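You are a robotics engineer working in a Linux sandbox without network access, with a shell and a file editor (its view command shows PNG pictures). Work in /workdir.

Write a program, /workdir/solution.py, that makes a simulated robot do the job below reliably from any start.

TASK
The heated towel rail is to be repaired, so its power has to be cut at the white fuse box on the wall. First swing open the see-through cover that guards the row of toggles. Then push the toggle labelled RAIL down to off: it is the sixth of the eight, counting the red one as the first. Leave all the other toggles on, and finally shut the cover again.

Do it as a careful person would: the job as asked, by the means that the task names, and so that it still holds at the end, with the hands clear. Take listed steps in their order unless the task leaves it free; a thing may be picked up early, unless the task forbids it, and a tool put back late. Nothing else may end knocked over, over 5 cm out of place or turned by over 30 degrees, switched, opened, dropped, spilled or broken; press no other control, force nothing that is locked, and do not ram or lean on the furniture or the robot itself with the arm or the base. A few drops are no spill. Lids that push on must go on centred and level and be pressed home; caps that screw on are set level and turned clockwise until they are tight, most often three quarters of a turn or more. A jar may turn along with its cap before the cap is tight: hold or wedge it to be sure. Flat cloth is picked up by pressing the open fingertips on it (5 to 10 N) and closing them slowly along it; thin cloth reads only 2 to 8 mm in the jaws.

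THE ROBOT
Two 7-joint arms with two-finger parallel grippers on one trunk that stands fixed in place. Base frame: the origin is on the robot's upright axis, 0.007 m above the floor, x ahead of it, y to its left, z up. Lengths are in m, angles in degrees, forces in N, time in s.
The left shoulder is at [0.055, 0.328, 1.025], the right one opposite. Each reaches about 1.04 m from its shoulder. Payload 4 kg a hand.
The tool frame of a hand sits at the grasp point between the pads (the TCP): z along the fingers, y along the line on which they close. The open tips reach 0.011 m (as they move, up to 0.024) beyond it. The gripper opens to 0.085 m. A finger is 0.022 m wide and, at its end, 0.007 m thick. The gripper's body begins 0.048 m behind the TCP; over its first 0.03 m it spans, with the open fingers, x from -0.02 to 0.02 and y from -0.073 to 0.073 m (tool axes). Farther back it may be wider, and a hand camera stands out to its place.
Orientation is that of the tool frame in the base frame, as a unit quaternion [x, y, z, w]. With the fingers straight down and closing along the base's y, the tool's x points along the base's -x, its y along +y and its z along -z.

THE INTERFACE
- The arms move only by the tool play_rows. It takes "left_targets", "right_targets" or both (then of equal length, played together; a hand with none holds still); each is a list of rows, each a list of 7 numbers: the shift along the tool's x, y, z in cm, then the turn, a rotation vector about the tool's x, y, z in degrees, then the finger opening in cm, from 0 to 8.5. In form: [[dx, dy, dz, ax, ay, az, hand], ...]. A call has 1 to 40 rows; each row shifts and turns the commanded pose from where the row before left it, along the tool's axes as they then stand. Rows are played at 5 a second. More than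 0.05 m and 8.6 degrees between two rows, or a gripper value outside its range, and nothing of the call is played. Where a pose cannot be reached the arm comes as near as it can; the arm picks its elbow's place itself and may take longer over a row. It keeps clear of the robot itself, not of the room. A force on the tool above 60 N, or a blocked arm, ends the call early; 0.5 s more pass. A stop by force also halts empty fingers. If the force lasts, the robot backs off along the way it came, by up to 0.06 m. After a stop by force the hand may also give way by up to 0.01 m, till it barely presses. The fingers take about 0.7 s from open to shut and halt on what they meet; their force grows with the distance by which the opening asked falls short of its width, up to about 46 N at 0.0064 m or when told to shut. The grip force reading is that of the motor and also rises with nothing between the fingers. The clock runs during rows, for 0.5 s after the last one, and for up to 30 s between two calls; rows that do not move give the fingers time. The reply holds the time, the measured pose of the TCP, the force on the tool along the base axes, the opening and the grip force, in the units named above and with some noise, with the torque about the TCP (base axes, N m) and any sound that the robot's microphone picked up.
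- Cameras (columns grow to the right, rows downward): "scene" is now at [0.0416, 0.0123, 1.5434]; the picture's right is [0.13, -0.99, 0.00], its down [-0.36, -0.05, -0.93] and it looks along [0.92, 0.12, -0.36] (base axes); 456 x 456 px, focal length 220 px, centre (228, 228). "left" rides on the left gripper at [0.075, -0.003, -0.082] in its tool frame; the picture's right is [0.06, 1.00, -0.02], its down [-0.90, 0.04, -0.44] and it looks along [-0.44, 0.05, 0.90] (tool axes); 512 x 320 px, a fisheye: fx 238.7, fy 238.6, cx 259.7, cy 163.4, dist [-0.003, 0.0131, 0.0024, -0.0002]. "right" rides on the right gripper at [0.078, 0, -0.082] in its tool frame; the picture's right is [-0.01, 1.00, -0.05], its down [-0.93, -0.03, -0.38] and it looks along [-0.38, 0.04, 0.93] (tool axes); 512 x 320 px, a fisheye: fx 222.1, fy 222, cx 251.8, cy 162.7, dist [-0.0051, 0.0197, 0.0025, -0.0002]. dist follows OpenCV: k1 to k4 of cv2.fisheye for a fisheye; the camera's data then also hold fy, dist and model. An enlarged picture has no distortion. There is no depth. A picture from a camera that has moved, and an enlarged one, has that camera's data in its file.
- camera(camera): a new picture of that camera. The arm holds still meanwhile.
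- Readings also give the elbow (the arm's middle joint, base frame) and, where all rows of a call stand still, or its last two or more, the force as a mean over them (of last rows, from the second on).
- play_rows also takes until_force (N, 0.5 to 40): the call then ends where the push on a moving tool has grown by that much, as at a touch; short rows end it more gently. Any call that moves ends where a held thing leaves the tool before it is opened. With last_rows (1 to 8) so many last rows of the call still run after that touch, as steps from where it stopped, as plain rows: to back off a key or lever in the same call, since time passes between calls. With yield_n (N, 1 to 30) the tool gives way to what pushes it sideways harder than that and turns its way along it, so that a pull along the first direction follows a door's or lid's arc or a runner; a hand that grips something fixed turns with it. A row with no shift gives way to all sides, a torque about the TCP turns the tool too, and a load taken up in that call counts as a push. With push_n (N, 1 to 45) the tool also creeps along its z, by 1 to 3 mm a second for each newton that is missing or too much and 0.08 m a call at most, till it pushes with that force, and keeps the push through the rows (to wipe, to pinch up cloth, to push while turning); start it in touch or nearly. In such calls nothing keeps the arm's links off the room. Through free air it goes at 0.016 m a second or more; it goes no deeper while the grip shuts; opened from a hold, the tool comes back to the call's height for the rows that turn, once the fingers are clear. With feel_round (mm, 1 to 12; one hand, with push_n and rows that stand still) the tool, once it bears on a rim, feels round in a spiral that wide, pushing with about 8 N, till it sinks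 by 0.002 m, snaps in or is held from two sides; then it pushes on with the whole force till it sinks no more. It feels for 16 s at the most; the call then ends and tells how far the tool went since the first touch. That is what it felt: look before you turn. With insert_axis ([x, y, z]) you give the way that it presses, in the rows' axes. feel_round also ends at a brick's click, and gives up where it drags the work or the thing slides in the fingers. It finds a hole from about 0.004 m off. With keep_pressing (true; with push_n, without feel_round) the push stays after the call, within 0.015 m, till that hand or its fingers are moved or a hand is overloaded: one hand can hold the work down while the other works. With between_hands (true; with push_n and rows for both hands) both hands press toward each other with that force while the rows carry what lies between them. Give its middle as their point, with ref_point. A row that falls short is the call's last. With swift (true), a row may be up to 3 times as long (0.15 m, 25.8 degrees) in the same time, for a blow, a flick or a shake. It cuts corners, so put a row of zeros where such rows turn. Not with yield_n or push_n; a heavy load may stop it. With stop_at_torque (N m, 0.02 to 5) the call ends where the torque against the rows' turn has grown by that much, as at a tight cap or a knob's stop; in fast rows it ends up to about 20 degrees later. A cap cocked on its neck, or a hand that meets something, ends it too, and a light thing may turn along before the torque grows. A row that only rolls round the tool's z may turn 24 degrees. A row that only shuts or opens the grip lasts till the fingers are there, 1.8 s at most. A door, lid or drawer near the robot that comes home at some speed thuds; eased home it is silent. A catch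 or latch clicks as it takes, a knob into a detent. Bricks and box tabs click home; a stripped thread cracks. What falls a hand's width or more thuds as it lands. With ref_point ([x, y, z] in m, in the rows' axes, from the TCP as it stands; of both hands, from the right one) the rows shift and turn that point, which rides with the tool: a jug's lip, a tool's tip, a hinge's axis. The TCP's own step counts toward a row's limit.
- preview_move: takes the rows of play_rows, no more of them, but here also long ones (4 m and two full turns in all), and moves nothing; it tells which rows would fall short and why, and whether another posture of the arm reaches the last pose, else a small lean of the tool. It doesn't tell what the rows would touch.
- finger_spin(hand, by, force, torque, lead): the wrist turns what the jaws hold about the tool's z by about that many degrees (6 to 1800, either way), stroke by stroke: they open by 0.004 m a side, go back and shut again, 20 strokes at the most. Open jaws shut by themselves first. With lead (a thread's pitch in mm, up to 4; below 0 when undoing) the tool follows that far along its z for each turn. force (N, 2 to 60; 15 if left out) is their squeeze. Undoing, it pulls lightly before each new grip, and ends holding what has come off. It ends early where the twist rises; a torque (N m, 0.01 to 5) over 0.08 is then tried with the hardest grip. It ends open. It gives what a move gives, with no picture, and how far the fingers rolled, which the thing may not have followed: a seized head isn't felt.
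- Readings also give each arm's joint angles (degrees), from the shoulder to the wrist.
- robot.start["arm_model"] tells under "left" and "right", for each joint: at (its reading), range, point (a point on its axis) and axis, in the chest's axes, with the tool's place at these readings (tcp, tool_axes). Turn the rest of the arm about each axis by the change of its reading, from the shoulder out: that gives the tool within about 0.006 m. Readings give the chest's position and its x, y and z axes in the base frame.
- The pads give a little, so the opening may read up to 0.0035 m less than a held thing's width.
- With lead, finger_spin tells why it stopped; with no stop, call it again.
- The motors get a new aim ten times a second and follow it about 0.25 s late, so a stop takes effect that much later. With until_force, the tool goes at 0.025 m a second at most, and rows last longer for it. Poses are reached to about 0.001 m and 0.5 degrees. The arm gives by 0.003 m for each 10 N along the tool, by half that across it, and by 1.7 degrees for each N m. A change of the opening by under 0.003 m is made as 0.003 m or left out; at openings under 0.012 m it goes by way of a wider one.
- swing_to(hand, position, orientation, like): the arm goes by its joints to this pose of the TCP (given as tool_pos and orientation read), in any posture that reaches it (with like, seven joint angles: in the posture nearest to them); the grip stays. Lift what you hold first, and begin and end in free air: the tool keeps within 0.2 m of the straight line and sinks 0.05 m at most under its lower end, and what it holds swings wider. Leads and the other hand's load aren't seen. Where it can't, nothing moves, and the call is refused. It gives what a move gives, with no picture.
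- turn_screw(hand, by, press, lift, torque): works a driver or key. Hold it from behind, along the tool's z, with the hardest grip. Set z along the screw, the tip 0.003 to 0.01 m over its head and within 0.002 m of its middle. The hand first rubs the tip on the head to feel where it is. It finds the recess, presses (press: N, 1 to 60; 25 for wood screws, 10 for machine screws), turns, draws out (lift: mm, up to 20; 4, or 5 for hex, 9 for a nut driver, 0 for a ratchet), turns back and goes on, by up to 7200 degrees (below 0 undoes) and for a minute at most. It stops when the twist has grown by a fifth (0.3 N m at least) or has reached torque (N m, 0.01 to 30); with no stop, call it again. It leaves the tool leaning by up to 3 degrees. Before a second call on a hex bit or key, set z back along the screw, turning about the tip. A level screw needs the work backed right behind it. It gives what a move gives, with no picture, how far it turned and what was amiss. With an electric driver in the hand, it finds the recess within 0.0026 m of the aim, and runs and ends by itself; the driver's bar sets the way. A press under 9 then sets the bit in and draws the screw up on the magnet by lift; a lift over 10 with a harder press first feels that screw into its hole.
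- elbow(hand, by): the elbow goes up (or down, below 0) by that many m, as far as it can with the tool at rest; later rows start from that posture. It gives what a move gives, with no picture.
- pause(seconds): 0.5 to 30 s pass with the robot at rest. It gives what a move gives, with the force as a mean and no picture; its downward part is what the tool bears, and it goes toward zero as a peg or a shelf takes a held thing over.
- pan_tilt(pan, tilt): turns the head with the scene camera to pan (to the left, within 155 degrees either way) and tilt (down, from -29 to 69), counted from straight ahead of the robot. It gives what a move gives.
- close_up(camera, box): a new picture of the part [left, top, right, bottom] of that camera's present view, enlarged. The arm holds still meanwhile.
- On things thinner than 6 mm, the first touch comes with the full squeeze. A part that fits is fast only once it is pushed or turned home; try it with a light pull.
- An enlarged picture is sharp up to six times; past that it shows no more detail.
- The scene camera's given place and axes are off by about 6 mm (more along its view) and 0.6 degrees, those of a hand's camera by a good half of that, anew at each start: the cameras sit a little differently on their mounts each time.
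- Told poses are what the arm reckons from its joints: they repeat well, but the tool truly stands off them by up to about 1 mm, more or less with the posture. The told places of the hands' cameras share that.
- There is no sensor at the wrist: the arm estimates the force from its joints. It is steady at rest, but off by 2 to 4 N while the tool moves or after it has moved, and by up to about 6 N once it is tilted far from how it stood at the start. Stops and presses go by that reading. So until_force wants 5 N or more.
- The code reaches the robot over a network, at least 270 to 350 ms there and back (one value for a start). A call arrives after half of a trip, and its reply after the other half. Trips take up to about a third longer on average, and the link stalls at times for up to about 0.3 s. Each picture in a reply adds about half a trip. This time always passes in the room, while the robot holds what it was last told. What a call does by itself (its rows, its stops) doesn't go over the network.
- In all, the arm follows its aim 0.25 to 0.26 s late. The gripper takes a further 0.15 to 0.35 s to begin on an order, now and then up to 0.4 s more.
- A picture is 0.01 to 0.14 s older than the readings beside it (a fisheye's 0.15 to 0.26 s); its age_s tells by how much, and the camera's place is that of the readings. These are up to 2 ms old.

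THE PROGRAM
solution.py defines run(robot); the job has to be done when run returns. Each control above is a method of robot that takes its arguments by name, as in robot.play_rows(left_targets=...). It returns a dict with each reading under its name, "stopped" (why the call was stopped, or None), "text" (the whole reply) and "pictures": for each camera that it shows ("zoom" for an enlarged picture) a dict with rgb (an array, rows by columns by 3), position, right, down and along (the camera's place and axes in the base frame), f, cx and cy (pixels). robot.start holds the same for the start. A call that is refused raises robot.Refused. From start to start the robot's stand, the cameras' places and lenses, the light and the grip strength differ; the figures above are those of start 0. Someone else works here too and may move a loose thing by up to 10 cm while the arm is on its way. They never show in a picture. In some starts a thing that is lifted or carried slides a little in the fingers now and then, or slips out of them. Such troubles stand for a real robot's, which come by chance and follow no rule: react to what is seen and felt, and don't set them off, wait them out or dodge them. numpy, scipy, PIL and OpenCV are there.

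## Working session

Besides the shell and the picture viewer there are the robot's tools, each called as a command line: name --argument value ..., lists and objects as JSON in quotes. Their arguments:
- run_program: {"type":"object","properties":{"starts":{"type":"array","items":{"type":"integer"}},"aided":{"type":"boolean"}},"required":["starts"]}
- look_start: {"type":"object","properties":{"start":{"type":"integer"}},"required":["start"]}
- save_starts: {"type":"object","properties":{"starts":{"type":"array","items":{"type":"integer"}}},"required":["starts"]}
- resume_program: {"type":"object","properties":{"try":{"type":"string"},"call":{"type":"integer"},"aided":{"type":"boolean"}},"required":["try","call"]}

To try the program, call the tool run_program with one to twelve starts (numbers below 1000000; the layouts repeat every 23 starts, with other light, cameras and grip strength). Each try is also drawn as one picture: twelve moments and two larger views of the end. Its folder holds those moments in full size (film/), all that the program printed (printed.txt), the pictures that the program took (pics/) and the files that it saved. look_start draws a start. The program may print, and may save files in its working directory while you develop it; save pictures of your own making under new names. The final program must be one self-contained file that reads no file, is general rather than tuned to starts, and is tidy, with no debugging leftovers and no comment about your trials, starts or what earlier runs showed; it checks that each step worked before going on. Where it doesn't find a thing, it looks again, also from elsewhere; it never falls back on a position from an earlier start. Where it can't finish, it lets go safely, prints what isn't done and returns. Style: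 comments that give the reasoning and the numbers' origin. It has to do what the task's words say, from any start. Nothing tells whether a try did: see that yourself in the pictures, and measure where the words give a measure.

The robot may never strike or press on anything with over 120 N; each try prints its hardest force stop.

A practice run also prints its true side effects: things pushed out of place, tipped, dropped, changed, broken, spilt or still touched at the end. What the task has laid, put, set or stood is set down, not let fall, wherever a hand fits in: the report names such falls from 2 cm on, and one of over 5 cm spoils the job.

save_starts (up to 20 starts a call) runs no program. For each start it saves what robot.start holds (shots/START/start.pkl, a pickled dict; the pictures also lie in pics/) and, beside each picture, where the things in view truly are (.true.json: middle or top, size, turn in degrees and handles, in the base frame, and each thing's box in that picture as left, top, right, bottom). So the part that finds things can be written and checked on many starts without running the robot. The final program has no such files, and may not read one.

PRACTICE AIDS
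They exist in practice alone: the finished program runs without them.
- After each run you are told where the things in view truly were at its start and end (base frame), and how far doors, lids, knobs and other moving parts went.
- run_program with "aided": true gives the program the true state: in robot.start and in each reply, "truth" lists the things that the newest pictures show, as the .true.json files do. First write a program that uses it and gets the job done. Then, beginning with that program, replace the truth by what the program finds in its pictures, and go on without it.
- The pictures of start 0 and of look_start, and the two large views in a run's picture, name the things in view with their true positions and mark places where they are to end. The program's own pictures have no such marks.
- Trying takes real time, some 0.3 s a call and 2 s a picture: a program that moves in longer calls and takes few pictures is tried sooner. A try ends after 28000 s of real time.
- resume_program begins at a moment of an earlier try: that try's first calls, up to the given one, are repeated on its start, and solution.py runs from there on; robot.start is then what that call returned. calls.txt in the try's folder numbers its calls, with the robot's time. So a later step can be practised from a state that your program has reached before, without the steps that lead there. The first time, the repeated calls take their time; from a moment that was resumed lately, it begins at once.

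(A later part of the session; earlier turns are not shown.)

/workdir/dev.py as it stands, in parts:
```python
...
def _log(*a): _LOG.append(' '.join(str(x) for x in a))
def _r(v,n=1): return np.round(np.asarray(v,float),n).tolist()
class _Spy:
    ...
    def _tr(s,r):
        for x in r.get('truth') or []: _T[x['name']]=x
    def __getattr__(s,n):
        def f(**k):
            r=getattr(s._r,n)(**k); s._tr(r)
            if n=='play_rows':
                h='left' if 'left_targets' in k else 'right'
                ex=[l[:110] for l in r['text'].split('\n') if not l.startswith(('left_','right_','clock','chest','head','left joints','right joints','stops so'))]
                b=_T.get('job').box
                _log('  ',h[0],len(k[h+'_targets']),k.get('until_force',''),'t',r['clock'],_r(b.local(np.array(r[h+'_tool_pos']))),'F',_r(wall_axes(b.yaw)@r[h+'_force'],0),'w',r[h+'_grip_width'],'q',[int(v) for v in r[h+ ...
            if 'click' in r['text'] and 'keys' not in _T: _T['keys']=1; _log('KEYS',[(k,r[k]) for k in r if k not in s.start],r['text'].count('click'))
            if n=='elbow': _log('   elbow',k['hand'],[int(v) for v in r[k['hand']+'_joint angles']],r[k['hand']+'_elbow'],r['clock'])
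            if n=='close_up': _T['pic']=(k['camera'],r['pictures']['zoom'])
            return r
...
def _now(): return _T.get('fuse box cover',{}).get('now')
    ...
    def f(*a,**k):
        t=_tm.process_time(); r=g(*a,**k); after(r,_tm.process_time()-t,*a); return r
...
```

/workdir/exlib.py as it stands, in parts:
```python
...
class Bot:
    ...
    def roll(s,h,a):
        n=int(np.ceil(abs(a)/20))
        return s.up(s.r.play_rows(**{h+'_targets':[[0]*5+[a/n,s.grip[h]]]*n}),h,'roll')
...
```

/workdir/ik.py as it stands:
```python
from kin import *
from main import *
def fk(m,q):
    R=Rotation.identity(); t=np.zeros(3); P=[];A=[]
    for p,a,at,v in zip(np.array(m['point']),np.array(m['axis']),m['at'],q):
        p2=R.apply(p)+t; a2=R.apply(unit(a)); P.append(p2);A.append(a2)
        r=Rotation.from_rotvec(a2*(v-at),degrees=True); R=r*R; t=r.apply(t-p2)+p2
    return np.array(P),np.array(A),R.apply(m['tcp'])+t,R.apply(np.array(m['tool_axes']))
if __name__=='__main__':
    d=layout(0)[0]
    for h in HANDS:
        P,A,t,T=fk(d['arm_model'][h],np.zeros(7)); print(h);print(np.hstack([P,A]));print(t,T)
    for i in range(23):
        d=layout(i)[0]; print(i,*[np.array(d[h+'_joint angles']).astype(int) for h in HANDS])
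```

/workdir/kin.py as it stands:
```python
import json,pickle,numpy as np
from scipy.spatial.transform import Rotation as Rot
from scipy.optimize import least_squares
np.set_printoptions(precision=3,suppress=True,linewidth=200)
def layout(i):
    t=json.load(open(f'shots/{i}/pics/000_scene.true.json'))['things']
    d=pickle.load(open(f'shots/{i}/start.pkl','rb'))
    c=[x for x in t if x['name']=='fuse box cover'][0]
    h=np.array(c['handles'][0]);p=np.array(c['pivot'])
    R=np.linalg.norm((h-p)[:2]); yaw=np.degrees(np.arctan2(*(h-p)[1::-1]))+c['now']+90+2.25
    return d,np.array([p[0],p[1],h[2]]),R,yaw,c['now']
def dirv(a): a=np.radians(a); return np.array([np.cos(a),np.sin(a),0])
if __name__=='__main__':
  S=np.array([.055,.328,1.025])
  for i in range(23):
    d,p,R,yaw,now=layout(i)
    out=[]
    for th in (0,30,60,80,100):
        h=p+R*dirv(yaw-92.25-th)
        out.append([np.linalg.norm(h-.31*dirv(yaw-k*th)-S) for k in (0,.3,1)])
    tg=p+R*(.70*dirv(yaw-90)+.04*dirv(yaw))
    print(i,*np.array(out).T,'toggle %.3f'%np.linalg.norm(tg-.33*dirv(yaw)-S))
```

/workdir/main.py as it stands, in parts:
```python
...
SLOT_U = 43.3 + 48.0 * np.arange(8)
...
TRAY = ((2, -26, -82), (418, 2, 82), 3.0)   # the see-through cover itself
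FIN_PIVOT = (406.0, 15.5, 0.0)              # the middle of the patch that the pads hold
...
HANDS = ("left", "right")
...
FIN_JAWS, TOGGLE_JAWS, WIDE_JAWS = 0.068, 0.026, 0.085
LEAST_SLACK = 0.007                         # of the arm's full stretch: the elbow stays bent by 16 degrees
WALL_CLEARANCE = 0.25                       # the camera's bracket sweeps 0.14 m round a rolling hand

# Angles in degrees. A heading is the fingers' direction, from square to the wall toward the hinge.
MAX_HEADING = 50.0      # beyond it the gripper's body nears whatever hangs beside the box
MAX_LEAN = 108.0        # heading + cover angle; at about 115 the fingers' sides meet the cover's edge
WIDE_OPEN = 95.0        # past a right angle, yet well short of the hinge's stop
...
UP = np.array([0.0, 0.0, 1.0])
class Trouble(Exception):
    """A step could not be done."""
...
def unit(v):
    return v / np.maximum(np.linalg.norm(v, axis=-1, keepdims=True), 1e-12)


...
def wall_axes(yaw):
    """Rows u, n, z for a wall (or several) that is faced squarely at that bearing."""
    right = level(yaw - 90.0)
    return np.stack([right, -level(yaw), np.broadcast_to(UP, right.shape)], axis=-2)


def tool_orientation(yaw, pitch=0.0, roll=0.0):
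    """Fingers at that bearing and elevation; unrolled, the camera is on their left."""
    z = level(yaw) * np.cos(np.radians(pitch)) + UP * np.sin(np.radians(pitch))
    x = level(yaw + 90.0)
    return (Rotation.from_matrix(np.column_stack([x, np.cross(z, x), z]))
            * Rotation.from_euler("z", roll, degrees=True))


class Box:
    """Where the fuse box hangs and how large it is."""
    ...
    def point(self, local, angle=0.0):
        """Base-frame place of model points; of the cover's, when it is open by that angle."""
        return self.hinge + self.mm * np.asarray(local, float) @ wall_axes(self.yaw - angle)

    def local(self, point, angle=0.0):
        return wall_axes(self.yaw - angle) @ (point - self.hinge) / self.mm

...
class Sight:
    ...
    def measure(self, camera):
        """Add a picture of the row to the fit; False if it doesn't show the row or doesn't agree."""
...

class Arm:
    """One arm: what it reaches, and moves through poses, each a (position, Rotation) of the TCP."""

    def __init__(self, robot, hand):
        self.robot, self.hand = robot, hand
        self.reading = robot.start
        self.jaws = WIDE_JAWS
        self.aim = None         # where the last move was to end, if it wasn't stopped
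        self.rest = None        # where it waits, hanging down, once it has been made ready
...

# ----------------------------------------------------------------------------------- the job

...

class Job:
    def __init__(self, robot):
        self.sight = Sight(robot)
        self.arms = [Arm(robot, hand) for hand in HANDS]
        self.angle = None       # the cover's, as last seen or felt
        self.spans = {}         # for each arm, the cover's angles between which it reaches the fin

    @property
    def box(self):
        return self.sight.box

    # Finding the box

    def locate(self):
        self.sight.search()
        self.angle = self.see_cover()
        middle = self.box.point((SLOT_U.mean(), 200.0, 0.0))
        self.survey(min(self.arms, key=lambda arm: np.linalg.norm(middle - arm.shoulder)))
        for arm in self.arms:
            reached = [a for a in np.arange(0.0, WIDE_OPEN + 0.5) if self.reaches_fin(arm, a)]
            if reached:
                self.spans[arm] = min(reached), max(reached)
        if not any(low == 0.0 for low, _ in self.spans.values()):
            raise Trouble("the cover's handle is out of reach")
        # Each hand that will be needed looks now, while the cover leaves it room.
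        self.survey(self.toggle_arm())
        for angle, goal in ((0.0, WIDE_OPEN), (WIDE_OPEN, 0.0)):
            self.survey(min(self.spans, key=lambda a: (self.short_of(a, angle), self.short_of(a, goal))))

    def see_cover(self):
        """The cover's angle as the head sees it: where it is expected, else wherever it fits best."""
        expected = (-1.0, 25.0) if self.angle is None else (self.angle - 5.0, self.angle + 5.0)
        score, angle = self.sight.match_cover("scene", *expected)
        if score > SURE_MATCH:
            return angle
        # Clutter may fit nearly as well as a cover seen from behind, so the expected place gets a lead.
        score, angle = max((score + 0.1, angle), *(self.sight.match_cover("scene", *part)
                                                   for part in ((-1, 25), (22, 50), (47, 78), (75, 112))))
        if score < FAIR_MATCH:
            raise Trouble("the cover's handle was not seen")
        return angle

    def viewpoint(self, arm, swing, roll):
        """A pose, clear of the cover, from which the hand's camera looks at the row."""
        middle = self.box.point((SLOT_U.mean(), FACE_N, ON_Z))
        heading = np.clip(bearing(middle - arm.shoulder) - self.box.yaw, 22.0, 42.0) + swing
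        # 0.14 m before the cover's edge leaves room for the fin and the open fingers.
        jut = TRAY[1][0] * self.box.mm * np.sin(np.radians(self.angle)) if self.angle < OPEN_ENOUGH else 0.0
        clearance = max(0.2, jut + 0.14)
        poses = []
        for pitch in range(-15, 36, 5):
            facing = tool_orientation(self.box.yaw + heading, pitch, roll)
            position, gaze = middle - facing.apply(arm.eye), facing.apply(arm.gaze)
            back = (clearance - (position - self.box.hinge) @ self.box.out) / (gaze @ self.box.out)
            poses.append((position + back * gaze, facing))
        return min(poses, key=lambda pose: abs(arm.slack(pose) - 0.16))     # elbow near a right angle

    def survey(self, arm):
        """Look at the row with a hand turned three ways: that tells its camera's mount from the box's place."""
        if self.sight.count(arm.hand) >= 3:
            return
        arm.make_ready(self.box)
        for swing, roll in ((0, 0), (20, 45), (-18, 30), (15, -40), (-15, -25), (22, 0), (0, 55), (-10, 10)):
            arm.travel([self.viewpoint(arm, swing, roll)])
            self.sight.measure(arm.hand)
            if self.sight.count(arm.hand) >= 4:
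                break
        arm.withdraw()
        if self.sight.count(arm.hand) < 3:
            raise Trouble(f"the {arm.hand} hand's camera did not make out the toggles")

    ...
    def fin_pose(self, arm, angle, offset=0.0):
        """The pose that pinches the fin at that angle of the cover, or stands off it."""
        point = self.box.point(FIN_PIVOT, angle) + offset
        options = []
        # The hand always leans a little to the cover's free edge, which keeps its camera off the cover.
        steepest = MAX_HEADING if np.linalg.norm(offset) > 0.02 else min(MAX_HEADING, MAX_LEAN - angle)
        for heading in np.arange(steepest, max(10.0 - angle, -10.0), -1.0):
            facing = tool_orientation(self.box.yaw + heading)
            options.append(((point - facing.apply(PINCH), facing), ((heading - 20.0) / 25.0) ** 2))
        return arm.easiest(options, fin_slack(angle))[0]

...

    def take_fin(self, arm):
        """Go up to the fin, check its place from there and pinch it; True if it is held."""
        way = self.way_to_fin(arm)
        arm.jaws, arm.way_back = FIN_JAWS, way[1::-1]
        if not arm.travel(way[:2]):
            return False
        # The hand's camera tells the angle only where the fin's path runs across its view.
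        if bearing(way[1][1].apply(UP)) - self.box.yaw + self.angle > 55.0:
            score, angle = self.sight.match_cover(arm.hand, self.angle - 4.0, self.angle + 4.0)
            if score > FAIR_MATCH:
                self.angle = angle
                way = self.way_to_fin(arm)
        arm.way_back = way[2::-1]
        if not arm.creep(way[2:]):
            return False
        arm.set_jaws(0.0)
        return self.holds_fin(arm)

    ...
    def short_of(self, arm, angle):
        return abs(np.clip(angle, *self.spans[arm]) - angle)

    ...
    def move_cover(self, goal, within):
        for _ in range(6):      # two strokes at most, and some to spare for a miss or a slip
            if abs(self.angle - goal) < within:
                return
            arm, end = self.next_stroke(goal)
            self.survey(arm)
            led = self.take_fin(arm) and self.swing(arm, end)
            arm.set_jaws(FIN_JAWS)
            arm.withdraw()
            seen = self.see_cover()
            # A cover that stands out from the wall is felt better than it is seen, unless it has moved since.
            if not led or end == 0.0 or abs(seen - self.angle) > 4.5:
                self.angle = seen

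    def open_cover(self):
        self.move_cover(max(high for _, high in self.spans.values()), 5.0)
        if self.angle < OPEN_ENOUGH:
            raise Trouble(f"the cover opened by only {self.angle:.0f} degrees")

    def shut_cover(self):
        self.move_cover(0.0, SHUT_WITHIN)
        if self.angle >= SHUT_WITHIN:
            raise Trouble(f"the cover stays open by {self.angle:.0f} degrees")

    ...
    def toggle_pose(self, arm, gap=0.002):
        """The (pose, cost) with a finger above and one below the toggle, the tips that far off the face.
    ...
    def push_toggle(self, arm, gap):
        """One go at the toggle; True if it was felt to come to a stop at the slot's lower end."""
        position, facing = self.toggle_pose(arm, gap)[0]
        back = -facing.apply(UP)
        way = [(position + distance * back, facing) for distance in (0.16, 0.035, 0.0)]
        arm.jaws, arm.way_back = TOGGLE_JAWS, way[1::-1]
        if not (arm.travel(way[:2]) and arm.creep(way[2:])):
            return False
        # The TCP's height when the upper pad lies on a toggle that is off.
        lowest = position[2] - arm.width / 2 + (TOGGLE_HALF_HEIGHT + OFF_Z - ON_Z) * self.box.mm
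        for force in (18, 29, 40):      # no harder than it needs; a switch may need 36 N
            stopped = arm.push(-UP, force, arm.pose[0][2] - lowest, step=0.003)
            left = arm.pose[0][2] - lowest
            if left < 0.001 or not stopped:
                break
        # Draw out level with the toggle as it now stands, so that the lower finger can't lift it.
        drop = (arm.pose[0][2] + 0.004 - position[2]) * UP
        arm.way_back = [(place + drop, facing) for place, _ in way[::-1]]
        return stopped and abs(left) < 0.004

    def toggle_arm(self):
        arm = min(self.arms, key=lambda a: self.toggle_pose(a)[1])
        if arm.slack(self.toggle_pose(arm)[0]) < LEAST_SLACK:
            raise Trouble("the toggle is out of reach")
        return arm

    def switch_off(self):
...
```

View /workdir/m0.png

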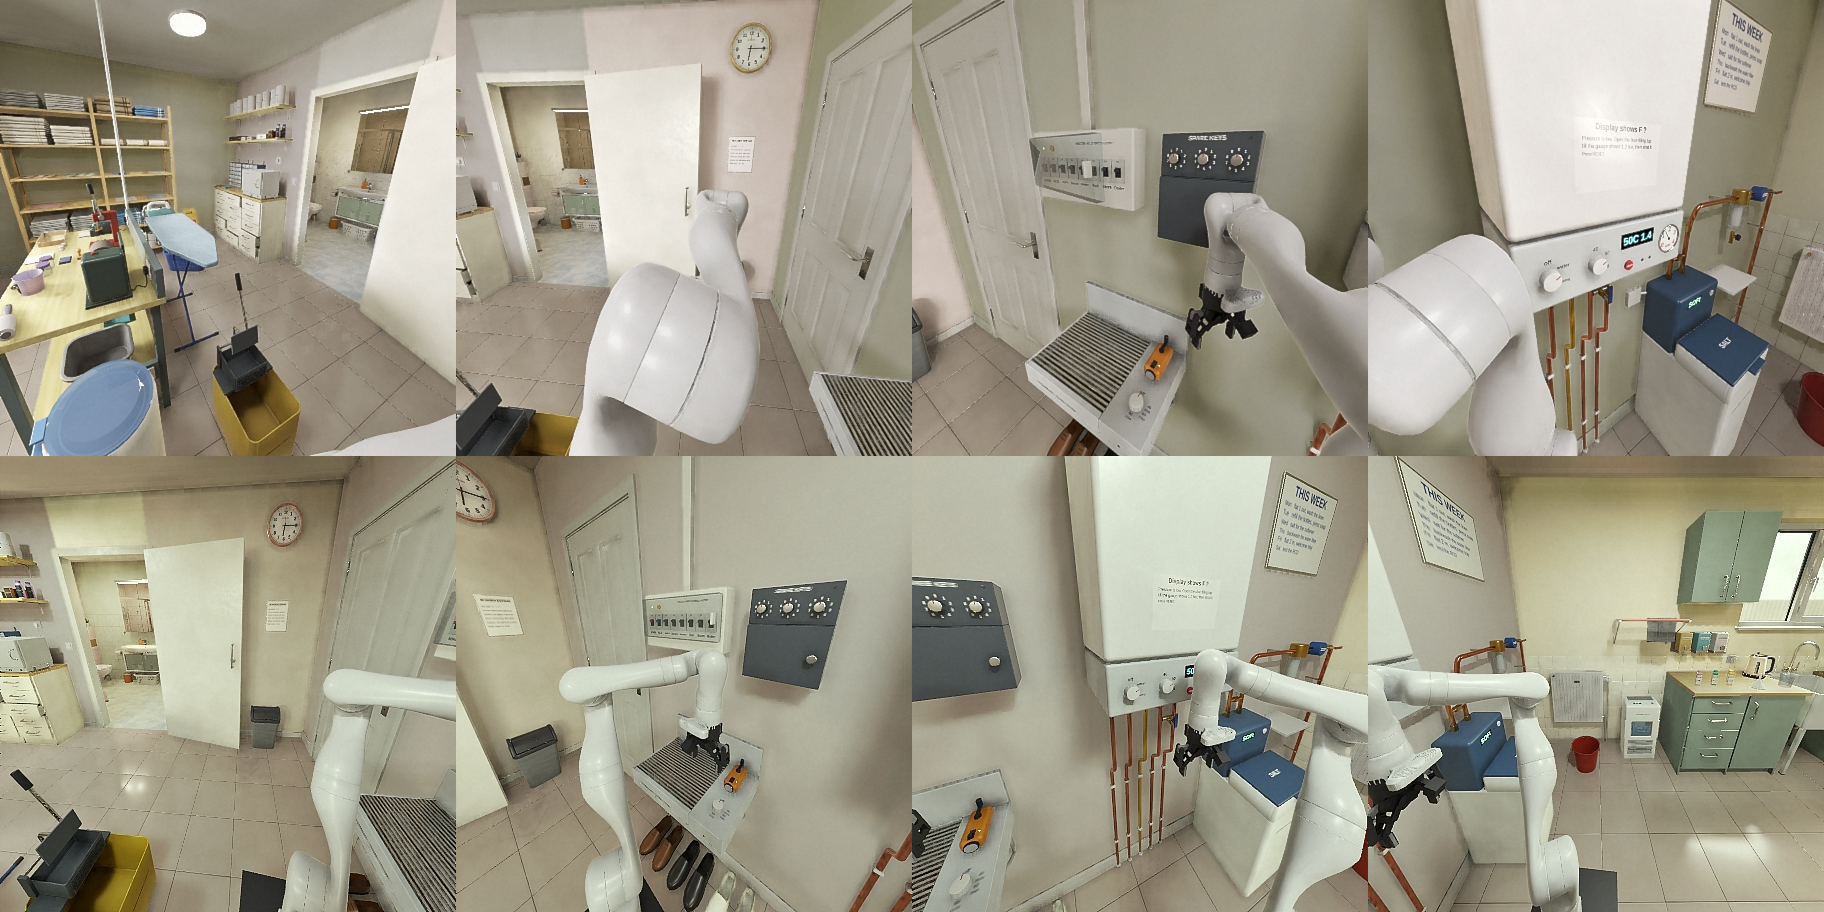

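```bash
cd /workdir && cp main.py main_v1.py && python3 - <<'E'
s=open('main.py').read()
def rep(a,b):
    global s
    assert s.count(a)==1,(s.count(a),a)
    s=s.replace(a,b)
def between(a,b,new):
    global s
    i=s.index(a); j=s.index(b,i) if b else len(s)
    s=s[:i]+new+s[j:]
between('class Arm:','# ----------------------------------------------------------------------------------- the job','''def shortfall(value, wanted, scale):
    """A cost that is 0 at the wanted value and above, and 1 at one scale below it."""
    return (np.maximum(wanted - value, 0.0) / scale) ** 2


def ball_angles(rotation):
    """The z-y-z angles of a ball joint."""
    m = rotation.as_matrix()
    return np.degrees([np.arctan2(m[:, 1, 2], m[:, 0, 2]), np.arccos(np.clip(m[:, 2, 2], -1.0, 1.0)),
                       np.arctan2(m[:, 2, 1], -m[:, 2, 0])]).T


class Linkage:
    """An arm as two links between ball joints, good to a centimetre. A pose is (position, Rotation)."""

    def __init__(self, start, hand):
        model = start["arm_model"][hand]
        shoulder, elbow, wrist = (np.array(model["point"][k]) for k in (1, 3, 5))
        self.shoulder = start["chest position"] + shoulder @ np.array(start["chest axes"])
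        self.upper, self.fore, self.hand = np.linalg.norm(np.diff([shoulder, elbow, wrist, model["tcp"]], axis=0),
                                                          axis=1)
        self.limits = np.array(model["range"])[:, 1]
        self.sense = np.array(JOINT_SENSE[hand])

    def wrist(self, pose):
        return pose[0] - pose[1].apply(self.hand * UP)

    def slack(self, pose):
        """By how much the wrist could still go out from the shoulder at this pose."""
        return self.upper + self.fore - np.linalg.norm(self.wrist(pose) - self.shoulder)

    def easiest(self, options, least_slack=LEAST_SLACK):
        """Of (pose, awkwardness), the best (pose, cost) in reach, else the one nearest to it."""
        def cost(pose, awkwardness):
            slack = self.slack(pose)
            if slack < least_slack:
                return 1000.0 - slack
            return awkwardness + shortfall(slack, 0.07, 0.04)       # a bent elbow is worth some slant

        return min(((pose, cost(pose, awkwardness)) for pose, awkwardness in options), key=lambda o: o[1])

    def places(self, joints):
        """The elbows, wrists and tool orientations for rows of joint angles."""
        q = np.radians(joints * self.sense)
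        upper = Rotation.from_euler("ZYZ", q[:, :3])
        fore = upper * Rotation.from_euler("Y", q[:, 3:4])
        elbows = self.shoulder + upper.apply(self.upper * UP)
        return (elbows, elbows + fore.apply(self.fore * UP),
                fore * Rotation.from_euler("ZYZ", q[:, 4:]) * TOOL_AT_ZERO)

    def postures(self, pose):
        """Rows of joint angles that give this pose: the elbow all round, each ball joint both ways."""
        reach = self.wrist(pose) - self.shoulder
        length, line = min(np.linalg.norm(reach), self.upper + self.fore - 0.001), unit(reach)
        along = (self.upper ** 2 - self.fore ** 2 + length ** 2) / (2 * length)
        # Counted from the plane that the hand lies in, the same row is a like posture at the next pose.
        side = unit(np.cross(line, pose[1].apply(UP)))
        bulge = Rotation.from_rotvec(np.outer(np.arange(0, 360, 10), line), degrees=True).apply(side)
        elbows = along * line + np.sqrt(self.upper ** 2 - along ** 2) * bulge
        pin = np.cross(bulge, line)
        upper, fore = (Rotation.from_matrix(np.stack([np.cross(pin, z), pin, z], axis=-1))
                       for z in (unit(elbows), unit(length * line - elbows)))
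        q = np.column_stack([ball_angles(upper), np.degrees((upper.inv() * fore).magnitude()),
                             ball_angles(fore.inv() * pose[1] * TOOL_AT_ZERO.inv())])
        for ball in (slice(0, 3), slice(4, 7)):
            flipped = q.copy()
            flipped[:, ball] = q[:, ball] * [1, -1, 1] - np.sign(q[:, ball]) * [180, 0, 180]
            q = np.concatenate([q, flipped])
        return q * self.sense


class Arm:
    """Moves one arm. The room tells how far points are off the wall and off the cover."""

    def __init__(self, robot, hand, room):
        self.robot, self.hand, self.room = robot, hand, room
        self.links = Linkage(robot.start, hand)
        self.reading = robot.start
        self.jaws = WIDE_JAWS
        self.aim = None         # where the last rows were to end, if they weren't stopped
        self.rest = None        # where it waits, hanging down, once it has been made ready
        self.way_back = []      # the poses by which it leaves its present work
        position, orientation = self.pose
        picture = robot.start["pictures"][hand]
        self.eye = orientation.inv().apply(picture["position"] - position)
        self.gaze = orientation.inv().apply(np.array(picture["along"]))

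    @property
    def pose(self):
        return (np.array(self.reading[f"{self.hand}_tool_pos"]),
                Rotation.from_quat(self.reading[f"{self.hand}_orientation"]))

    @property
    def joints(self):
        return np.array(self.reading[f"{self.hand}_joint angles"])

    @property
    def width(self):
        return self.reading[f"{self.hand}_grip_width"]

    def is_at(self, pose, within):
        position, orientation = self.pose
        return (np.linalg.norm(position - pose[0]) < within
                and np.degrees((orientation.inv() * pose[1]).magnitude()) < 2.5)

    # Long ways go by the joints, in postures chosen here. Over long rows the arm would let its elbow
    # wander, into the joints' ends or against the furniture beside the robot.

    def ranked_postures(self, poses):
        """The postures for the first pose, those first that best allow the others to follow."""
        paths = np.unwrap(np.stack([self.links.postures(pose) for pose in poses], axis=1), axis=1, period=360)
        elbows = self.links.places(paths.reshape(-1, 7))[0].reshape(len(paths), -1, 3)
        margin = np.delete(self.links.limits - np.abs(paths), 3, axis=2).min(axis=2)    # the elbow's is given
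        strain = (shortfall(margin, 35.0, 15.0)
                  + shortfall(np.abs(paths[..., 5]), 25.0, 15.0)    # a straight wrist has to spin to turn
                  + shortfall(self.room.off_wall(elbows), ELBOW_CLEARANCE + 0.12, 0.05)
                  + shortfall(np.linalg.norm(elbows[..., :2], axis=2), 0.24, 0.03))     # off the neck
        winding = np.abs(np.diff(paths, axis=1)).sum(axis=1)
        cost = strain.max(axis=1) + (winding ** 2 + (paths[:, 0] - self.joints) ** 2).sum(axis=1) / 200.0 ** 2
        return [paths[k, 0] for k in np.argsort(cost) if margin[k, 0] > 3.0 and strain[k, 0] < 12.0]

    def may_swing(self, posture):
        """Whether the straight way in the joints is clear, and well within what swing_to allows."""
        elbows, wrists, tools = self.links.places(np.linspace(self.joints, posture, 25))
        tips = wrists + tools.apply(self.links.hand * UP)
        chord = tips[-1] - tips[0]
        share = np.clip((tips - tips[0]) @ chord / max(chord @ chord, 1e-9), 0.0, 1.0)
        if (np.linalg.norm(tips - tips[0] - np.outer(share, chord), axis=1).max() > 0.17
                or tips[:, 2].min() < tips[[0, -1], 2].min() - 0.035):
            return False
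        parts = [tips, tips + tools.apply(self.eye), wrists]
        gaps = [self.room.off_wall(elbows) - ELBOW_CLEARANCE]
        gaps += [off(part) - HAND_CLEARANCE for part in parts for off in (self.room.off_wall, self.room.off_cover)]
        gaps += [np.linalg.norm(part[:, :2], axis=1) - 0.18 for part in parts + [elbows]]   # the neck and head
        # What begins or ends nearer than that may not come nearer still.
        return all(gap.min() > min(0.0, gap[0] - 0.01, gap[-1] - 0.01) for gap in gaps)

    def travel(self, pose, then=(), splits=2):
        """Swing through free air to a pose, in a posture fit for those that follow; True if it got there."""
        postures = self.ranked_postures([pose, *then])
        # Rather than take a poor posture, go half of the way first.
        for posture in filter(self.may_swing, postures[:8] if splits else postures):
            with contextlib.suppress(self.robot.Refused):
                self.reading = self.robot.swing_to(hand=self.hand, position=pose[0].tolist(),
                                                   orientation=pose[1].as_quat().tolist(), like=posture.tolist())
                self.aim = None
                return self.is_at(pose, 0.01)
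        if not (splits and postures):
            return False
        position, orientation = self.pose
        halfway = (position + pose[0]) / 2, Rotation.concatenate([orientation, pose[1]]).mean()
        return self.travel(halfway, [pose, *then], splits - 1) and self.travel(pose, then, splits - 1)

    def make_ready(self, position):
        """Take the hanging hand to its resting place, and there roll it till its camera is on the left."""
        rest = position, tool_orientation(0.0, -90.0)
        for pose in ((position, self.pose[1]), rest):
            if not (self.is_at(pose, 0.01) or self.travel(pose)):
                raise Trouble(f"the {self.hand} hand could not be turned for the work")
        self.rest = rest

    def withdraw(self):
        """Leave the work the way it came, and go to rest."""
        way, self.way_back = self.way_back, []
        if way and not self.follow(way, step=0.012):
            self.follow(way[-1:], step=0.012)
        if self.rest is not None and not (self.is_at(self.rest, 0.02) or self.travel(self.rest)):
            raise Trouble(f"the {self.hand} arm did not get back to its rest")

    # At the work the tool goes by rows.

    def play(self, rows, **options):
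        """Play rows of shift and turn at the present opening; True if they weren't stopped."""
        rows = [[*map(float, row), 100.0 * self.jaws] for row in rows]
        for k in range(0, len(rows), 40):
            self.reading = self.robot.play_rows(**{f"{self.hand}_targets": rows[k:k + 40]}, **options)
            if self.reading["stopped"]:
                return False
        return True

    def follow(self, poses, step=0.02, loaded=False, **options):
        """Go through the poses in rows of at most step; True if they weren't stopped.

        Rows add to the commanded pose. Under load they are counted from the last aim: counted from
        the measured pose, what the arm has given way would be added again with each call.
        """
        position, orientation = self.aim if loaded and self.aim else self.pose
        rows = []
        for goal, facing in poses:
            turn = (orientation.inv() * facing).as_rotvec(degrees=True)
            count = int(max(np.linalg.norm(goal - position) / step, np.linalg.norm(turn) / 7.0)) + 1
            for k in range(count):
                axes = orientation * Rotation.from_rotvec(turn * k / count, degrees=True)
                rows.append([*axes.inv().apply(goal - position) * 100.0 / count, *turn / count])
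            position, orientation = goal, facing
        self.aim = poses[-1] if self.play(rows, **options) else None
        return self.aim is not None

    def creep(self, poses):
        """Go the last centimetres, halting at a touch; True if it came to the last pose."""
        # 10 N is clear of the 2 to 4 N by which the force reading wanders in motion.
        if self.follow(poses, step=0.005, until_force=10) and not self.is_at(poses[-1], 0.001):
            self.follow(poses[-1:], step=0.002, until_force=10)
        return self.is_at(poses[-1], 0.003)

    def push(self, direction, force, free_way, step):
        """Push until the force has grown by that much; True if it did. The stop eases it off again."""
        position, orientation = self.pose
        # At its softest the outstretched arm gives about 1.6 mm for each newton.
        goal = position + direction * (free_way + 0.0016 * force)
        step = max(step, np.linalg.norm(goal - position) / 39)      # one call: the growth counts per call
        return not self.follow([(goal, orientation)], step=step, until_force=force)

    def set_jaws(self, opening):
        self.jaws = opening
        self.play([np.zeros(6)])


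''')
between('WALL_CLEARANCE = ','\n\n# Angles','''HAND_CLEARANCE = 0.12                       # in a swing: the open gripper's half width, and 45 mm to spare
ELBOW_CLEARANCE = 0.34                      # off the wall, from which a boiler or a cupboard juts 0.25 m

# From the arm model: at zero an arm stands upright, its joints turning about z and y by turns.
JOINT_SENSE = {"left": (-1, 1, 1, 1, 1, 1, 1), "right": (1, 1, -1, 1, -1, 1, -1)}
TOOL_AT_ZERO = Rotation.from_euler("z", 180, degrees=True)''')
i=s.index('class Job:'); h,t=s[:i],s[i:]
t=t.replace('arm.shoulder','arm.links.shoulder').replace('arm.slack','arm.links.slack').replace('arm.easiest','arm.links.easiest')
s=h+t
rep('Arm(robot, hand) for','Arm(robot, hand, self) for')
rep('''    # Finding the box
''','''    def off_wall(self, points):
        return (points - self.box.hinge) @ self.box.out

    def off_cover(self, points):
        local = self.box.local(points, self.angle)
        return np.linalg.norm(local - np.clip(local, TRAY[0], TRAY[1]), axis=-1) * self.box.mm

    def resting_place(self, arm):
        """Near where the hand hangs: low enough for the head to see over the wrist, and with room to roll."""
        u, n, z = self.box.local(arm.pose[0])
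        # The camera's bracket sweeps 0.14 m; only the wall within 0.45 m of the box is taken to be flat.
        return self.box.point((min(u, 720.0), max(n, 240.0), min(z, -350.0)))

    # Finding the box
''')
rep('''        return wall_axes(self.yaw - angle) @ (point - self.hinge) / self.mm''','''        return (point - self.hinge) @ wall_axes(self.yaw - angle).T / self.mm''')
rep('''        middle = self.box.point((SLOT_U.mean(), 200.0, 0.0))
        self.survey(min(self.arms, key=lambda arm: np.linalg.norm(middle - arm.links.shoulder)))
''','''        open_fin = self.box.point(FIN_PIVOT, WIDE_OPEN)
        self.survey(min(self.arms, key=lambda arm: np.linalg.norm(open_fin - arm.links.shoulder)))
''')
between('''        self.survey(self.toggle_arm())
''','''    def see_cover''','''        self.survey(min(self.spans, key=lambda arm: (self.short_of(arm, 0.0), arm.rest is None)))
        self.survey(self.toggle_arm())

''')
rep('arm.make_ready(self.box)','arm.make_ready(self.resting_place(arm))')
rep('''            arm.travel([self.viewpoint(arm, swing, roll)])
            self.sight.measure(arm.hand)
''','''            if arm.travel(self.viewpoint(arm, swing, roll)):
                self.sight.measure(arm.hand)
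''')
rep('''    def take_fin(self, arm):''','''    def take_fin(self, arm, end):''')
rep('''        arm.jaws, arm.way_back = FIN_JAWS, way[1::-1]
        if not arm.travel(way[:2]):
            return False
''','''        if not arm.travel(way[0], [self.fin_pose(arm, a) for a in np.linspace(self.angle, end, 12)]):
            return False
        arm.jaws, arm.way_back = FIN_JAWS, way[:1]
        arm.follow(way[1:2])
''')
rep('self.take_fin(arm) and','self.take_fin(arm, end) and')
rep('''        arm.jaws, arm.way_back = TOGGLE_JAWS, way[1::-1]
        if not (arm.travel(way[:2]) and arm.creep(way[2:])):
''','''        if not arm.travel(way[0], way[1:]):
            return False
        arm.jaws, arm.way_back = TOGGLE_JAWS, way[1::-1]
        arm.follow(way[1:2])
        if not arm.creep(way[1:]):
''')
rep('''        arm = min(self.arms, key=lambda a: self.toggle_pose(a)[1])
''','''        """The arm that gets at the toggle best; an idle one only if it does so clearly better."""
        arm = min(self.arms, key=lambda a: self.toggle_pose(a)[1] + 0.8 * (a.rest is None))
''')
open('main.py','w').write(s)
d=open('dev.py').read()
i=d.index("            if n=='elbow'"); j=d.index('\n',i)
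d=d[:i]+"""            if n=='swing_to':
                h=k['hand']; b=_T['job'].box
                ex=[l[:110] for l in r['text'].split('\\n') if not l.startswith(('left_','right_','clock','chest','head','left joints','right joints','stops so'))]
                _log('  S',h[0],'t',r['clock'],[int(v) for v in b.local(np.array(r[h+'_tool_pos']))],'q',[int(v) for v in r[h+'_joint angles']],'dq',int(np.abs(np.array(r[h+'_joint angles'])-k['like']).max()),'el',[int(v) for v in b.local(np.array(r[h+'_elbow']))],_now(),*ex)"""+d[j:]
d=d.replace("            r=getattr(s._r,n)(**k); s._tr(r)\n","""            try: r=getattr(s._r,n)(**k); s._tr(r)
            except s.Refused as e: _log('REFUSED',n,_r(k.get('like',0),0),str(e)[:200]); raise
""")
open('dev.py','w').write(d)
E
cat > fake.py <<'E'
import sys,time
from ik import *
import main
class Fake:
    class Refused(Exception): pass
    def __init__(s,d): s.start=d; s.r=dict(d); s.r['stopped']=None; s.r['text']='click'; s.log=[]; s.L={h:Linkage(d,h) for h in HANDS}; s.worst=999; s.n=0; s.el=9
    def set(s,h,q,p,R):
        s.r=dict(s.r); s.r[h+'_joint angles']=list(q); s.r[h+'_tool_pos']=list(p); s.r[h+'_orientation']=list(R.as_quat())
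    def swing_to(s,hand,position,orientation,like):
        s.set(hand,like,position,Rotation.from_quat(orientation)); s.n+=1; s.log.append(('S',hand[0],np.array(like).astype(int))); return s.r
    def play_rows(s,**k):
        h='left' if 'left_targets' in k else 'right'; m=s.start['arm_model'][h]
        p=np.array(s.r[h+'_tool_pos']);R=Rotation.from_quat(s.r[h+'_orientation']);q=np.array(s.r[h+'_joint angles'])
        if k.get('until_force',0)<=10:
          for row in k[h+'_targets']:
            p=p+R.apply(row[:3])/100; R=R*Rotation.from_rotvec(row[3:6],degrees=True)
            for _ in range(2):
                P,A,t,T=fk(m,q); J=np.vstack([np.cross(A,t-P).T,A.T*.3])
                e=np.r_[p-t-s.start['chest position'],.3*(R*Rotation.from_matrix(T.T).inv()).as_rotvec()]
                q=q+np.degrees(J.T@np.linalg.solve(J@J.T+1e-4*np.eye(6),e))
            s.worst=min(s.worst,np.delete(s.L[h].limits-abs(q),3).min()); s.el=min(s.el,s.job.off_wall(P[3]+s.start['chest position']))
        s.set(h,q,p,R); s.r[h+'_grip_width']=max(k[h+'_targets'][-1][6]/100,.04); s.log.append(('r',h[0],q.astype(int))); return s.r
def go(i,v=False):
    d,p,R,yaw,now=layout(i); f=Fake(d); j=Job(f); f.job=j; tb=Box(p,yaw,R/.4055); e=np.array(d['pictures']['scene']['position']); cnt={'left':0,'right':0}
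    S=j.sight
    S.search=lambda:setattr(S,'box',Box(e+(p-e)*.9/tb.scale,yaw,.9))
    def meas(c): cnt[c]+=1; S.box=tb; return True
    S.measure=meas; S.count=lambda c:cnt[c]
    S.match_cover=lambda c,a,b:(.9,now if j.angle is None else (0. if j.angle<3 else j.angle)); S.toggles=lambda:np.array([1,1,1,1,1,-1,1,1])
    t=time.time()
    try: j.locate();j.open_cover();j.switch_off();j.shut_cover(); res='ok'
    except Trouble as e: res=str(e)
    if v:
        for l in f.log: print(*l)
    return '%d %s swings %d %s margin %.0f elbow %.2f %.0fs'%(i,res,f.n,list(cnt.values()),f.worst,f.el,time.time()-t)
if __name__=='__main__':
    if len(sys.argv)>1: print(go(int(sys.argv[1]),True))
    else:
        from multiprocessing import Pool
        print('\n'.join(Pool(4).map(go,range(23))))
E
OMP_NUM_THREADS=1 python3 fake.py
```

```text
0 the cover stays open by 9 degrees swings 25 [4, 0] margin -74 elbow 0.45 5s
1 the cover stays open by 9 degrees swings 25 [4, 0] margin 33 elbow 0.59 5s
2 the cover stays open by 8 degrees swings 38 [4, 4] margin 23 elbow 0.42 5s
3 the cover stays open by 9 degrees swings 25 [4, 0] margin 35 elbow 0.57 5s
4 the right arm did not get back to its rest swings 20 [4, 4] margin 999 elbow 9.00 2s
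5 the cover stays open by 9 degrees swings 24 [4, 0] margin 31 elbow 0.55 5s
6 the cover stays open by 9 degrees swings 26 [4, 0] margin 27 elbow 0.56 4s
7 the cover stays open by 8 degrees swings 51 [4, 4] margin 23 elbow 0.42 5s
8 the right arm did not get back to its rest swings 23 [4, 4] margin 999 elbow 9.00 2s
9 the right arm did not get back to its rest swings 15 [4, 4] margin 29 elbow 0.48 2s
10 the cover stays open by 9 degrees swings 26 [4, 0] margin 33 elbow 0.59 4s
11 the cover stays open by 8 degrees swings 36 [4, 4] margin 11 elbow 0.41 5s
12 the cover stays open by 8 degrees swings 24 [4, 0] margin 19 elbow 0.54 5s
13 the cover stays open by 9 degrees swings 26 [4, 0] margin 35 elbow 0.58 5s
14 the right arm did not get back to its rest swings 17 [4, 4] margin 32 elbow 0.45 2s
15 the cover opened by only 17 degrees swings 22 [4, 0] margin 10 elbow 0.52 4s
16 the left arm did not get back to its rest swings 10 [4, 0] margin 31 elbow 0.60 2s
17 the left arm did not get back to its rest swings 11 [4, 0] margin 30 elbow 0.58 2s
18 the cover stays open by 9 degrees swings 26 [4, 0] margin 13 elbow 0.58 4s
19 the cover stays open by 8 degrees swings 39 [4, 4] margin 21 elbow 0.37 4s
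20 the cover stays open by 95 degrees swings 12 [4, 0] margin -1297 elbow 0.55 4s
21 the cover stays open by 8 degrees swings 32 [4, 4] margin 26 elbow 0.37 3s
22 the cover stays open by 8 degrees swings 28 [4, 0] margin 13 elbow 0.53 4s
```

```bash
cd /workdir && python3 - <<'E'
s=open('fake.py').read()
s=s.replace("s.log.append(('r'","s.r['stopped']=k.get('until_force',0)>10; s.log.append(('r'")
s=s.replace("    t=time.time()\n","""    t=time.time()
    if v:
        g=Arm.may_swing
        def ms(self,posture):
            r=g(self,posture)
            if not r and sum(l[0]=='  no' for l in f.log[-3:])<3:
                e,w,T=self.links.places(np.linspace(self.joints,posture,25)); tp=w+T.apply(self.links.hand*UP); c=tp[-1]-tp[0]
                sh=np.clip((tp-tp[0])@c/max(c@c,1e-9),0,1); cam=tp+T.apply(self.eye)
                f.log.append(('  no',posture.astype(int),'dev %.2f sink %.3f el %.2f wall %.2f cover %.2f neck %.2f'%(np.linalg.norm(tp-tp[0]-np.outer(sh,c),axis=1).max(),tp[[0,-1],2].min()-tp[:,2].min(),j.off_wall(e).min(),min(j.off_wall(x).min() for x in (tp,w,cam)),min(j.off_cover(x).min() for x in (tp,w,cam)),min(np.linalg.norm(x[:,:2],axis=1).min() for x in (tp,w,e,cam)))))
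            return r
        Arm.may_swing=ms
""")
open('fake.py','w').write(s)
E
python3 fake.py 4 | tail -22; python3 fake.py 9 | tail -9;python3 fake.py 16 | tail -14; python3 fake.py 15 | head -40 | tail -22
```

```text
S r [ 62  91 170  83  66 -60 -82]
  no [129  18  98  78  34  36  78] dev 0.22 sink 0.000 el 0.44 wall 0.19 cover 0.09 neck 0.02
  no [ 129   18   98   78 -145  -36 -101] dev 0.43 sink 0.000 el 0.44 wall 0.14 cover 0.09 neck 0.02
  no [131  12  91  78  47  41  69] dev 0.21 sink 0.000 el 0.40 wall 0.18 cover 0.08 neck 0.02
S r [ 66  80 169  86  61 -79 -53]
  no [129  18  98  78  34  36  78] dev 0.22 sink 0.000 el 0.44 wall 0.19 cover 0.08 neck 0.03
  no [ 129   18   98   78 -145  -36 -101] dev 0.47 sink 0.000 el 0.44 wall 0.11 cover 0.09 neck 0.03
  no [131  12  91  78  47  41  69] dev 0.21 sink 0.000 el 0.40 wall 0.18 cover 0.07 neck 0.04
S r [ 68  66 169  78  67 -96 -34]
  no [  65   91  143   38  144  -56 -135] dev 0.08 sink 0.000 el 0.50 wall 0.18 cover 0.09 neck 0.21
  no [ 67  89 134  38 -23  54  40] dev 0.29 sink 0.000 el 0.50 wall 0.25 cover 0.14 neck 0.21
  no [ 65  91 143  38 -35  56  44] dev 0.31 sink 0.000 el 0.50 wall 0.25 cover 0.14 neck 0.21
S r [ 77  85 150  78  91 -51 -61]
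S r [  65   91  143   38  144  -56 -135]
  no [129  19 128  99 164 -92 -90] dev 0.23 sink 0.000 el 0.45 wall 0.17 cover 0.13 neck 0.01
  no [129  19 128  99 -15  92  89] dev 0.56 sink 0.000 el 0.45 wall 0.04 cover 0.22 neck 0.01
  no [143  14 134  99 -10  90  81] dev 0.60 sink 0.000 el 0.41 wall 0.04 cover 0.22 neck 0.01
S r [  72   83  166   81   97 -109  -68]
  no [129  19 128  99 -15  92  89] dev 0.52 sink 0.000 el 0.45 wall -0.00 cover 0.17 neck 0.01
  no [143  14 134  99 -10  90  81] dev 0.54 sink 0.000 el 0.41 wall 0.00 cover 0.18 neck 0.01
  no [129  19 128  99 164 -92 -90] dev 0.07 sink 0.000 el 0.45 wall 0.25 cover 0.25 neck 0.01
4 the right arm did not get back to its rest swings 20 [4, 4] margin 999 elbow 9.00 1s
r r [-103  -64   -6   49  -77   87   74]
  no [-87  -6 -78  92  -5  89  99] dev 0.15 sink 0.000 el 0.56 wall 0.23 cover 0.14 neck 0.11
  no [-95 -12 -78  92 -11  90 107] dev 0.15 sink 0.000 el 0.58 wall 0.23 cover 0.13 neck 0.13
  no [ 0  0  0 92  0 88 90] dev 0.25 sink 0.000 el 0.53 wall 0.28 cover 0.15 neck 0.02
S r [-107  -63   -2   66  -86  109   97]
  no [-41 -20 -59  77   8  76  58] dev 0.07 sink 0.000 el 0.68 wall 0.36 cover 0.17 neck 0.03
  no [-32 -16 -60  77  17  77  51] dev 0.08 sink 0.000 el 0.65 wall 0.36 cover 0.17 neck 0.03
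  no [-48 -25 -57  77   0  75  65] dev 0.06 sink 0.000 el 0.69 wall 0.36 cover 0.17 neck 0.03
9 the right arm did not get back to its rest swings 15 [4, 4] margin 29 elbow 0.48 1s
r l [  68  -16   51   79 -100  -42   31]
r l [  68  -16   51   79 -100  -42   31]
r l [ 65 -19  46  81 -98 -45  31]
r l [ 54 -36  19  89 -97 -61  38]
r l [  49  -51    9   86 -103  -72   58]
r l [  51  -60    9   68 -106  -79   84]
r l [  61  -54   13   25 -106  -86  120]
r l [  61  -54   13   25 -106  -86  120]
r l [  61  -54   13   25 -106  -86  120]
r l [ 43 -59  15  45 -96 -78 103]
  no [  0  -9   0  99   0 -89  90] dev 0.21 sink 0.000 el 0.63 wall 0.32 cover 0.15 neck 0.33
  no [  94  -29   52   99 -156  -98   48] dev 0.24 sink 0.000 el 0.53 wall 0.20 cover 0.01 neck 0.45
  no [  85  -24   52   99 -160  -95   56] dev 0.24 sink 0.000 el 0.56 wall 0.20 cover 0.01 neck 0.45
16 the left arm did not get back to its rest swings 10 [4, 0] margin 31 elbow 0.60 1s
  no [ -39   22 -114   91  -87  -75  -27] dev 0.42 sink 0.000 el 0.43 wall 0.24 cover 0.12 neck 0.10
  no [ -56   11 -115   91  -99  -59  -26] dev 0.39 sink 0.000 el 0.43 wall 0.23 cover 0.12 neck 0.11
S l [-118  -68  -17   91   69  -99   78]
  no [-106  -13  -89  101  -13   79  -71] dev 0.44 sink 0.000 el 0.43 wall 0.26 cover 0.15 neck 0.17
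  no [-109   -6 -100  101   -6   77  -79] dev 0.43 sink 0.000 el 0.43 wall 0.26 cover 0.15 neck 0.18
  no [-73   6 -79 101   6  77 -97] dev 0.42 sink 0.000 el 0.43 wall 0.26 cover 0.15 neck 0.12
S l [-120  -44  -64  101  140  -99  147]
  no [ -69   20 -138  114  -70  -54  -10] dev 0.20 sink 0.000 el 0.51 wall 0.22 cover 0.13 neck 0.18
  no [ -55   25 -133  114  -68  -63   -7] dev 0.23 sink 0.000 el 0.51 wall 0.24 cover 0.16 neck 0.17
  no [ -87   16 -148  114  -71  -46  -14] dev 0.17 sink 0.003 el 0.51 wall 0.20 cover 0.09 neck 0.19
S l [-110  -48  -41  102  123 -106  150]
  no [ -74   32 -144  106 -123  -75   25] dev 0.45 sink 0.000 el 0.51 wall 0.27 cover 0.16 neck 0.15
  no [ -64   35 -143  106 -118  -82   21] dev 0.45 sink 0.000 el 0.51 wall 0.28 cover 0.17 neck 0.14
  no [ -85   28 -146  106 -129  -67   31] dev 0.44 sink 0.000 el 0.51 wall 0.26 cover 0.14 neck 0.15
r l [-110  -48  -41  102  124 -107  150]
S l [-120  -44  -64  101  140  -99  147]
  no [ -69   20 -138  114  -70  -54  -10] dev 0.20 sink 0.000 el 0.51 wall 0.22 cover 0.13 neck 0.18
  no [ -55   25 -133  114  -68  -63   -7] dev 0.23 sink 0.000 el 0.51 wall 0.24 cover 0.16 neck 0.17
  no [ -87   16 -148  114  -71  -46  -14] dev 0.17 sink 0.003 el 0.51 wall 0.20 cover 0.09 neck 0.19
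S l [-110  -48  -41  102  123 -106  150]
  no [ -74   32 -144  106 -123  -75   25] dev 0.45 sink 0.000 el 0.51 wall 0.27 cover 0.16 neck 0.15
  no [ -64   35 -143  106 -118  -82   21] dev 0.45 sink 0.000 el 0.51 wall 0.28 cover 0.17 neck 0.14
```

```bash
cd /workdir && python3 - <<'E'
s=open('main.py').read()
def rep(a,b):
    global s
    assert s.count(a)==1,(s.count(a),a)
    s=s.replace(a,b)
rep('''        cost = strain.max(axis=1) + (winding ** 2 + (paths[:, 0] - self.joints) ** 2).sum(axis=1) / 200.0 ** 2
''','''        cost = (strain.max(axis=1) + (winding ** 2 + (paths[:, 0] - self.joints) ** 2).sum(axis=1) / 250.0 ** 2
                + ((paths[:, 0] - EASY_POSTURE[self.hand]) ** 2).sum(axis=1) / 90.0 ** 2)
''')
rep('''TOOL_AT_ZERO = R''','''EASY_POSTURE = {"left": (-50, 25, -55, 90, 0, 30, -70), "right": (75, 30, 90, 90, 0, 45, 65)}
TOOL_AT_ZERO = R''')
open('main.py','w').write(s)
E
OMP_NUM_THREADS=1 python3 fake.py
```

```text
0 ok swings 15 [4, 0] margin -66 elbow 0.62 3s
1 ok swings 15 [4, 0] margin 4 elbow 0.61 3s
2 ok swings 28 [4, 4] margin 27 elbow 0.41 4s
3 ok swings 17 [4, 0] margin 29 elbow 0.61 3s
4 the right arm did not get back to its rest swings 20 [4, 4] margin 999 elbow 9.00 2s
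5 ok swings 14 [4, 0] margin -52 elbow 0.62 3s
6 ok swings 17 [4, 0] margin 7 elbow 0.52 4s
7 the cover stays open by 33 degrees swings 62 [4, 4] margin -14 elbow 0.43 5s
8 the right arm did not get back to its rest swings 17 [4, 4] margin 999 elbow 9.00 2s
9 the right arm did not get back to its rest swings 17 [4, 4] margin 7 elbow 0.50 2s
10 ok swings 13 [4, 0] margin 29 elbow 0.60 3s
11 ok swings 24 [4, 4] margin 10 elbow 0.46 4s
12 ok swings 13 [4, 0] margin 21 elbow 0.57 4s
13 ok swings 14 [4, 0] margin 30 elbow 0.61 3s
14 ok swings 29 [4, 4] margin 17 elbow 0.41 4s
15 ok swings 20 [4, 0] margin 7 elbow 0.51 4s
16 ok swings 17 [4, 0] margin 5 elbow 0.41 4s
17 the left arm did not get back to its rest swings 13 [4, 0] margin 35 elbow 0.62 3s
18 ok swings 20 [4, 0] margin 10 elbow 0.52 3s
19 ok swings 30 [4, 4] margin 40 elbow 0.37 2s
20 ok swings 16 [4, 0] margin 16 elbow 0.56 3s
21 ok swings 30 [4, 4] margin 40 elbow 0.36 2s
22 ok swings 13 [4, 0] margin 22 elbow 0.59 3s
```

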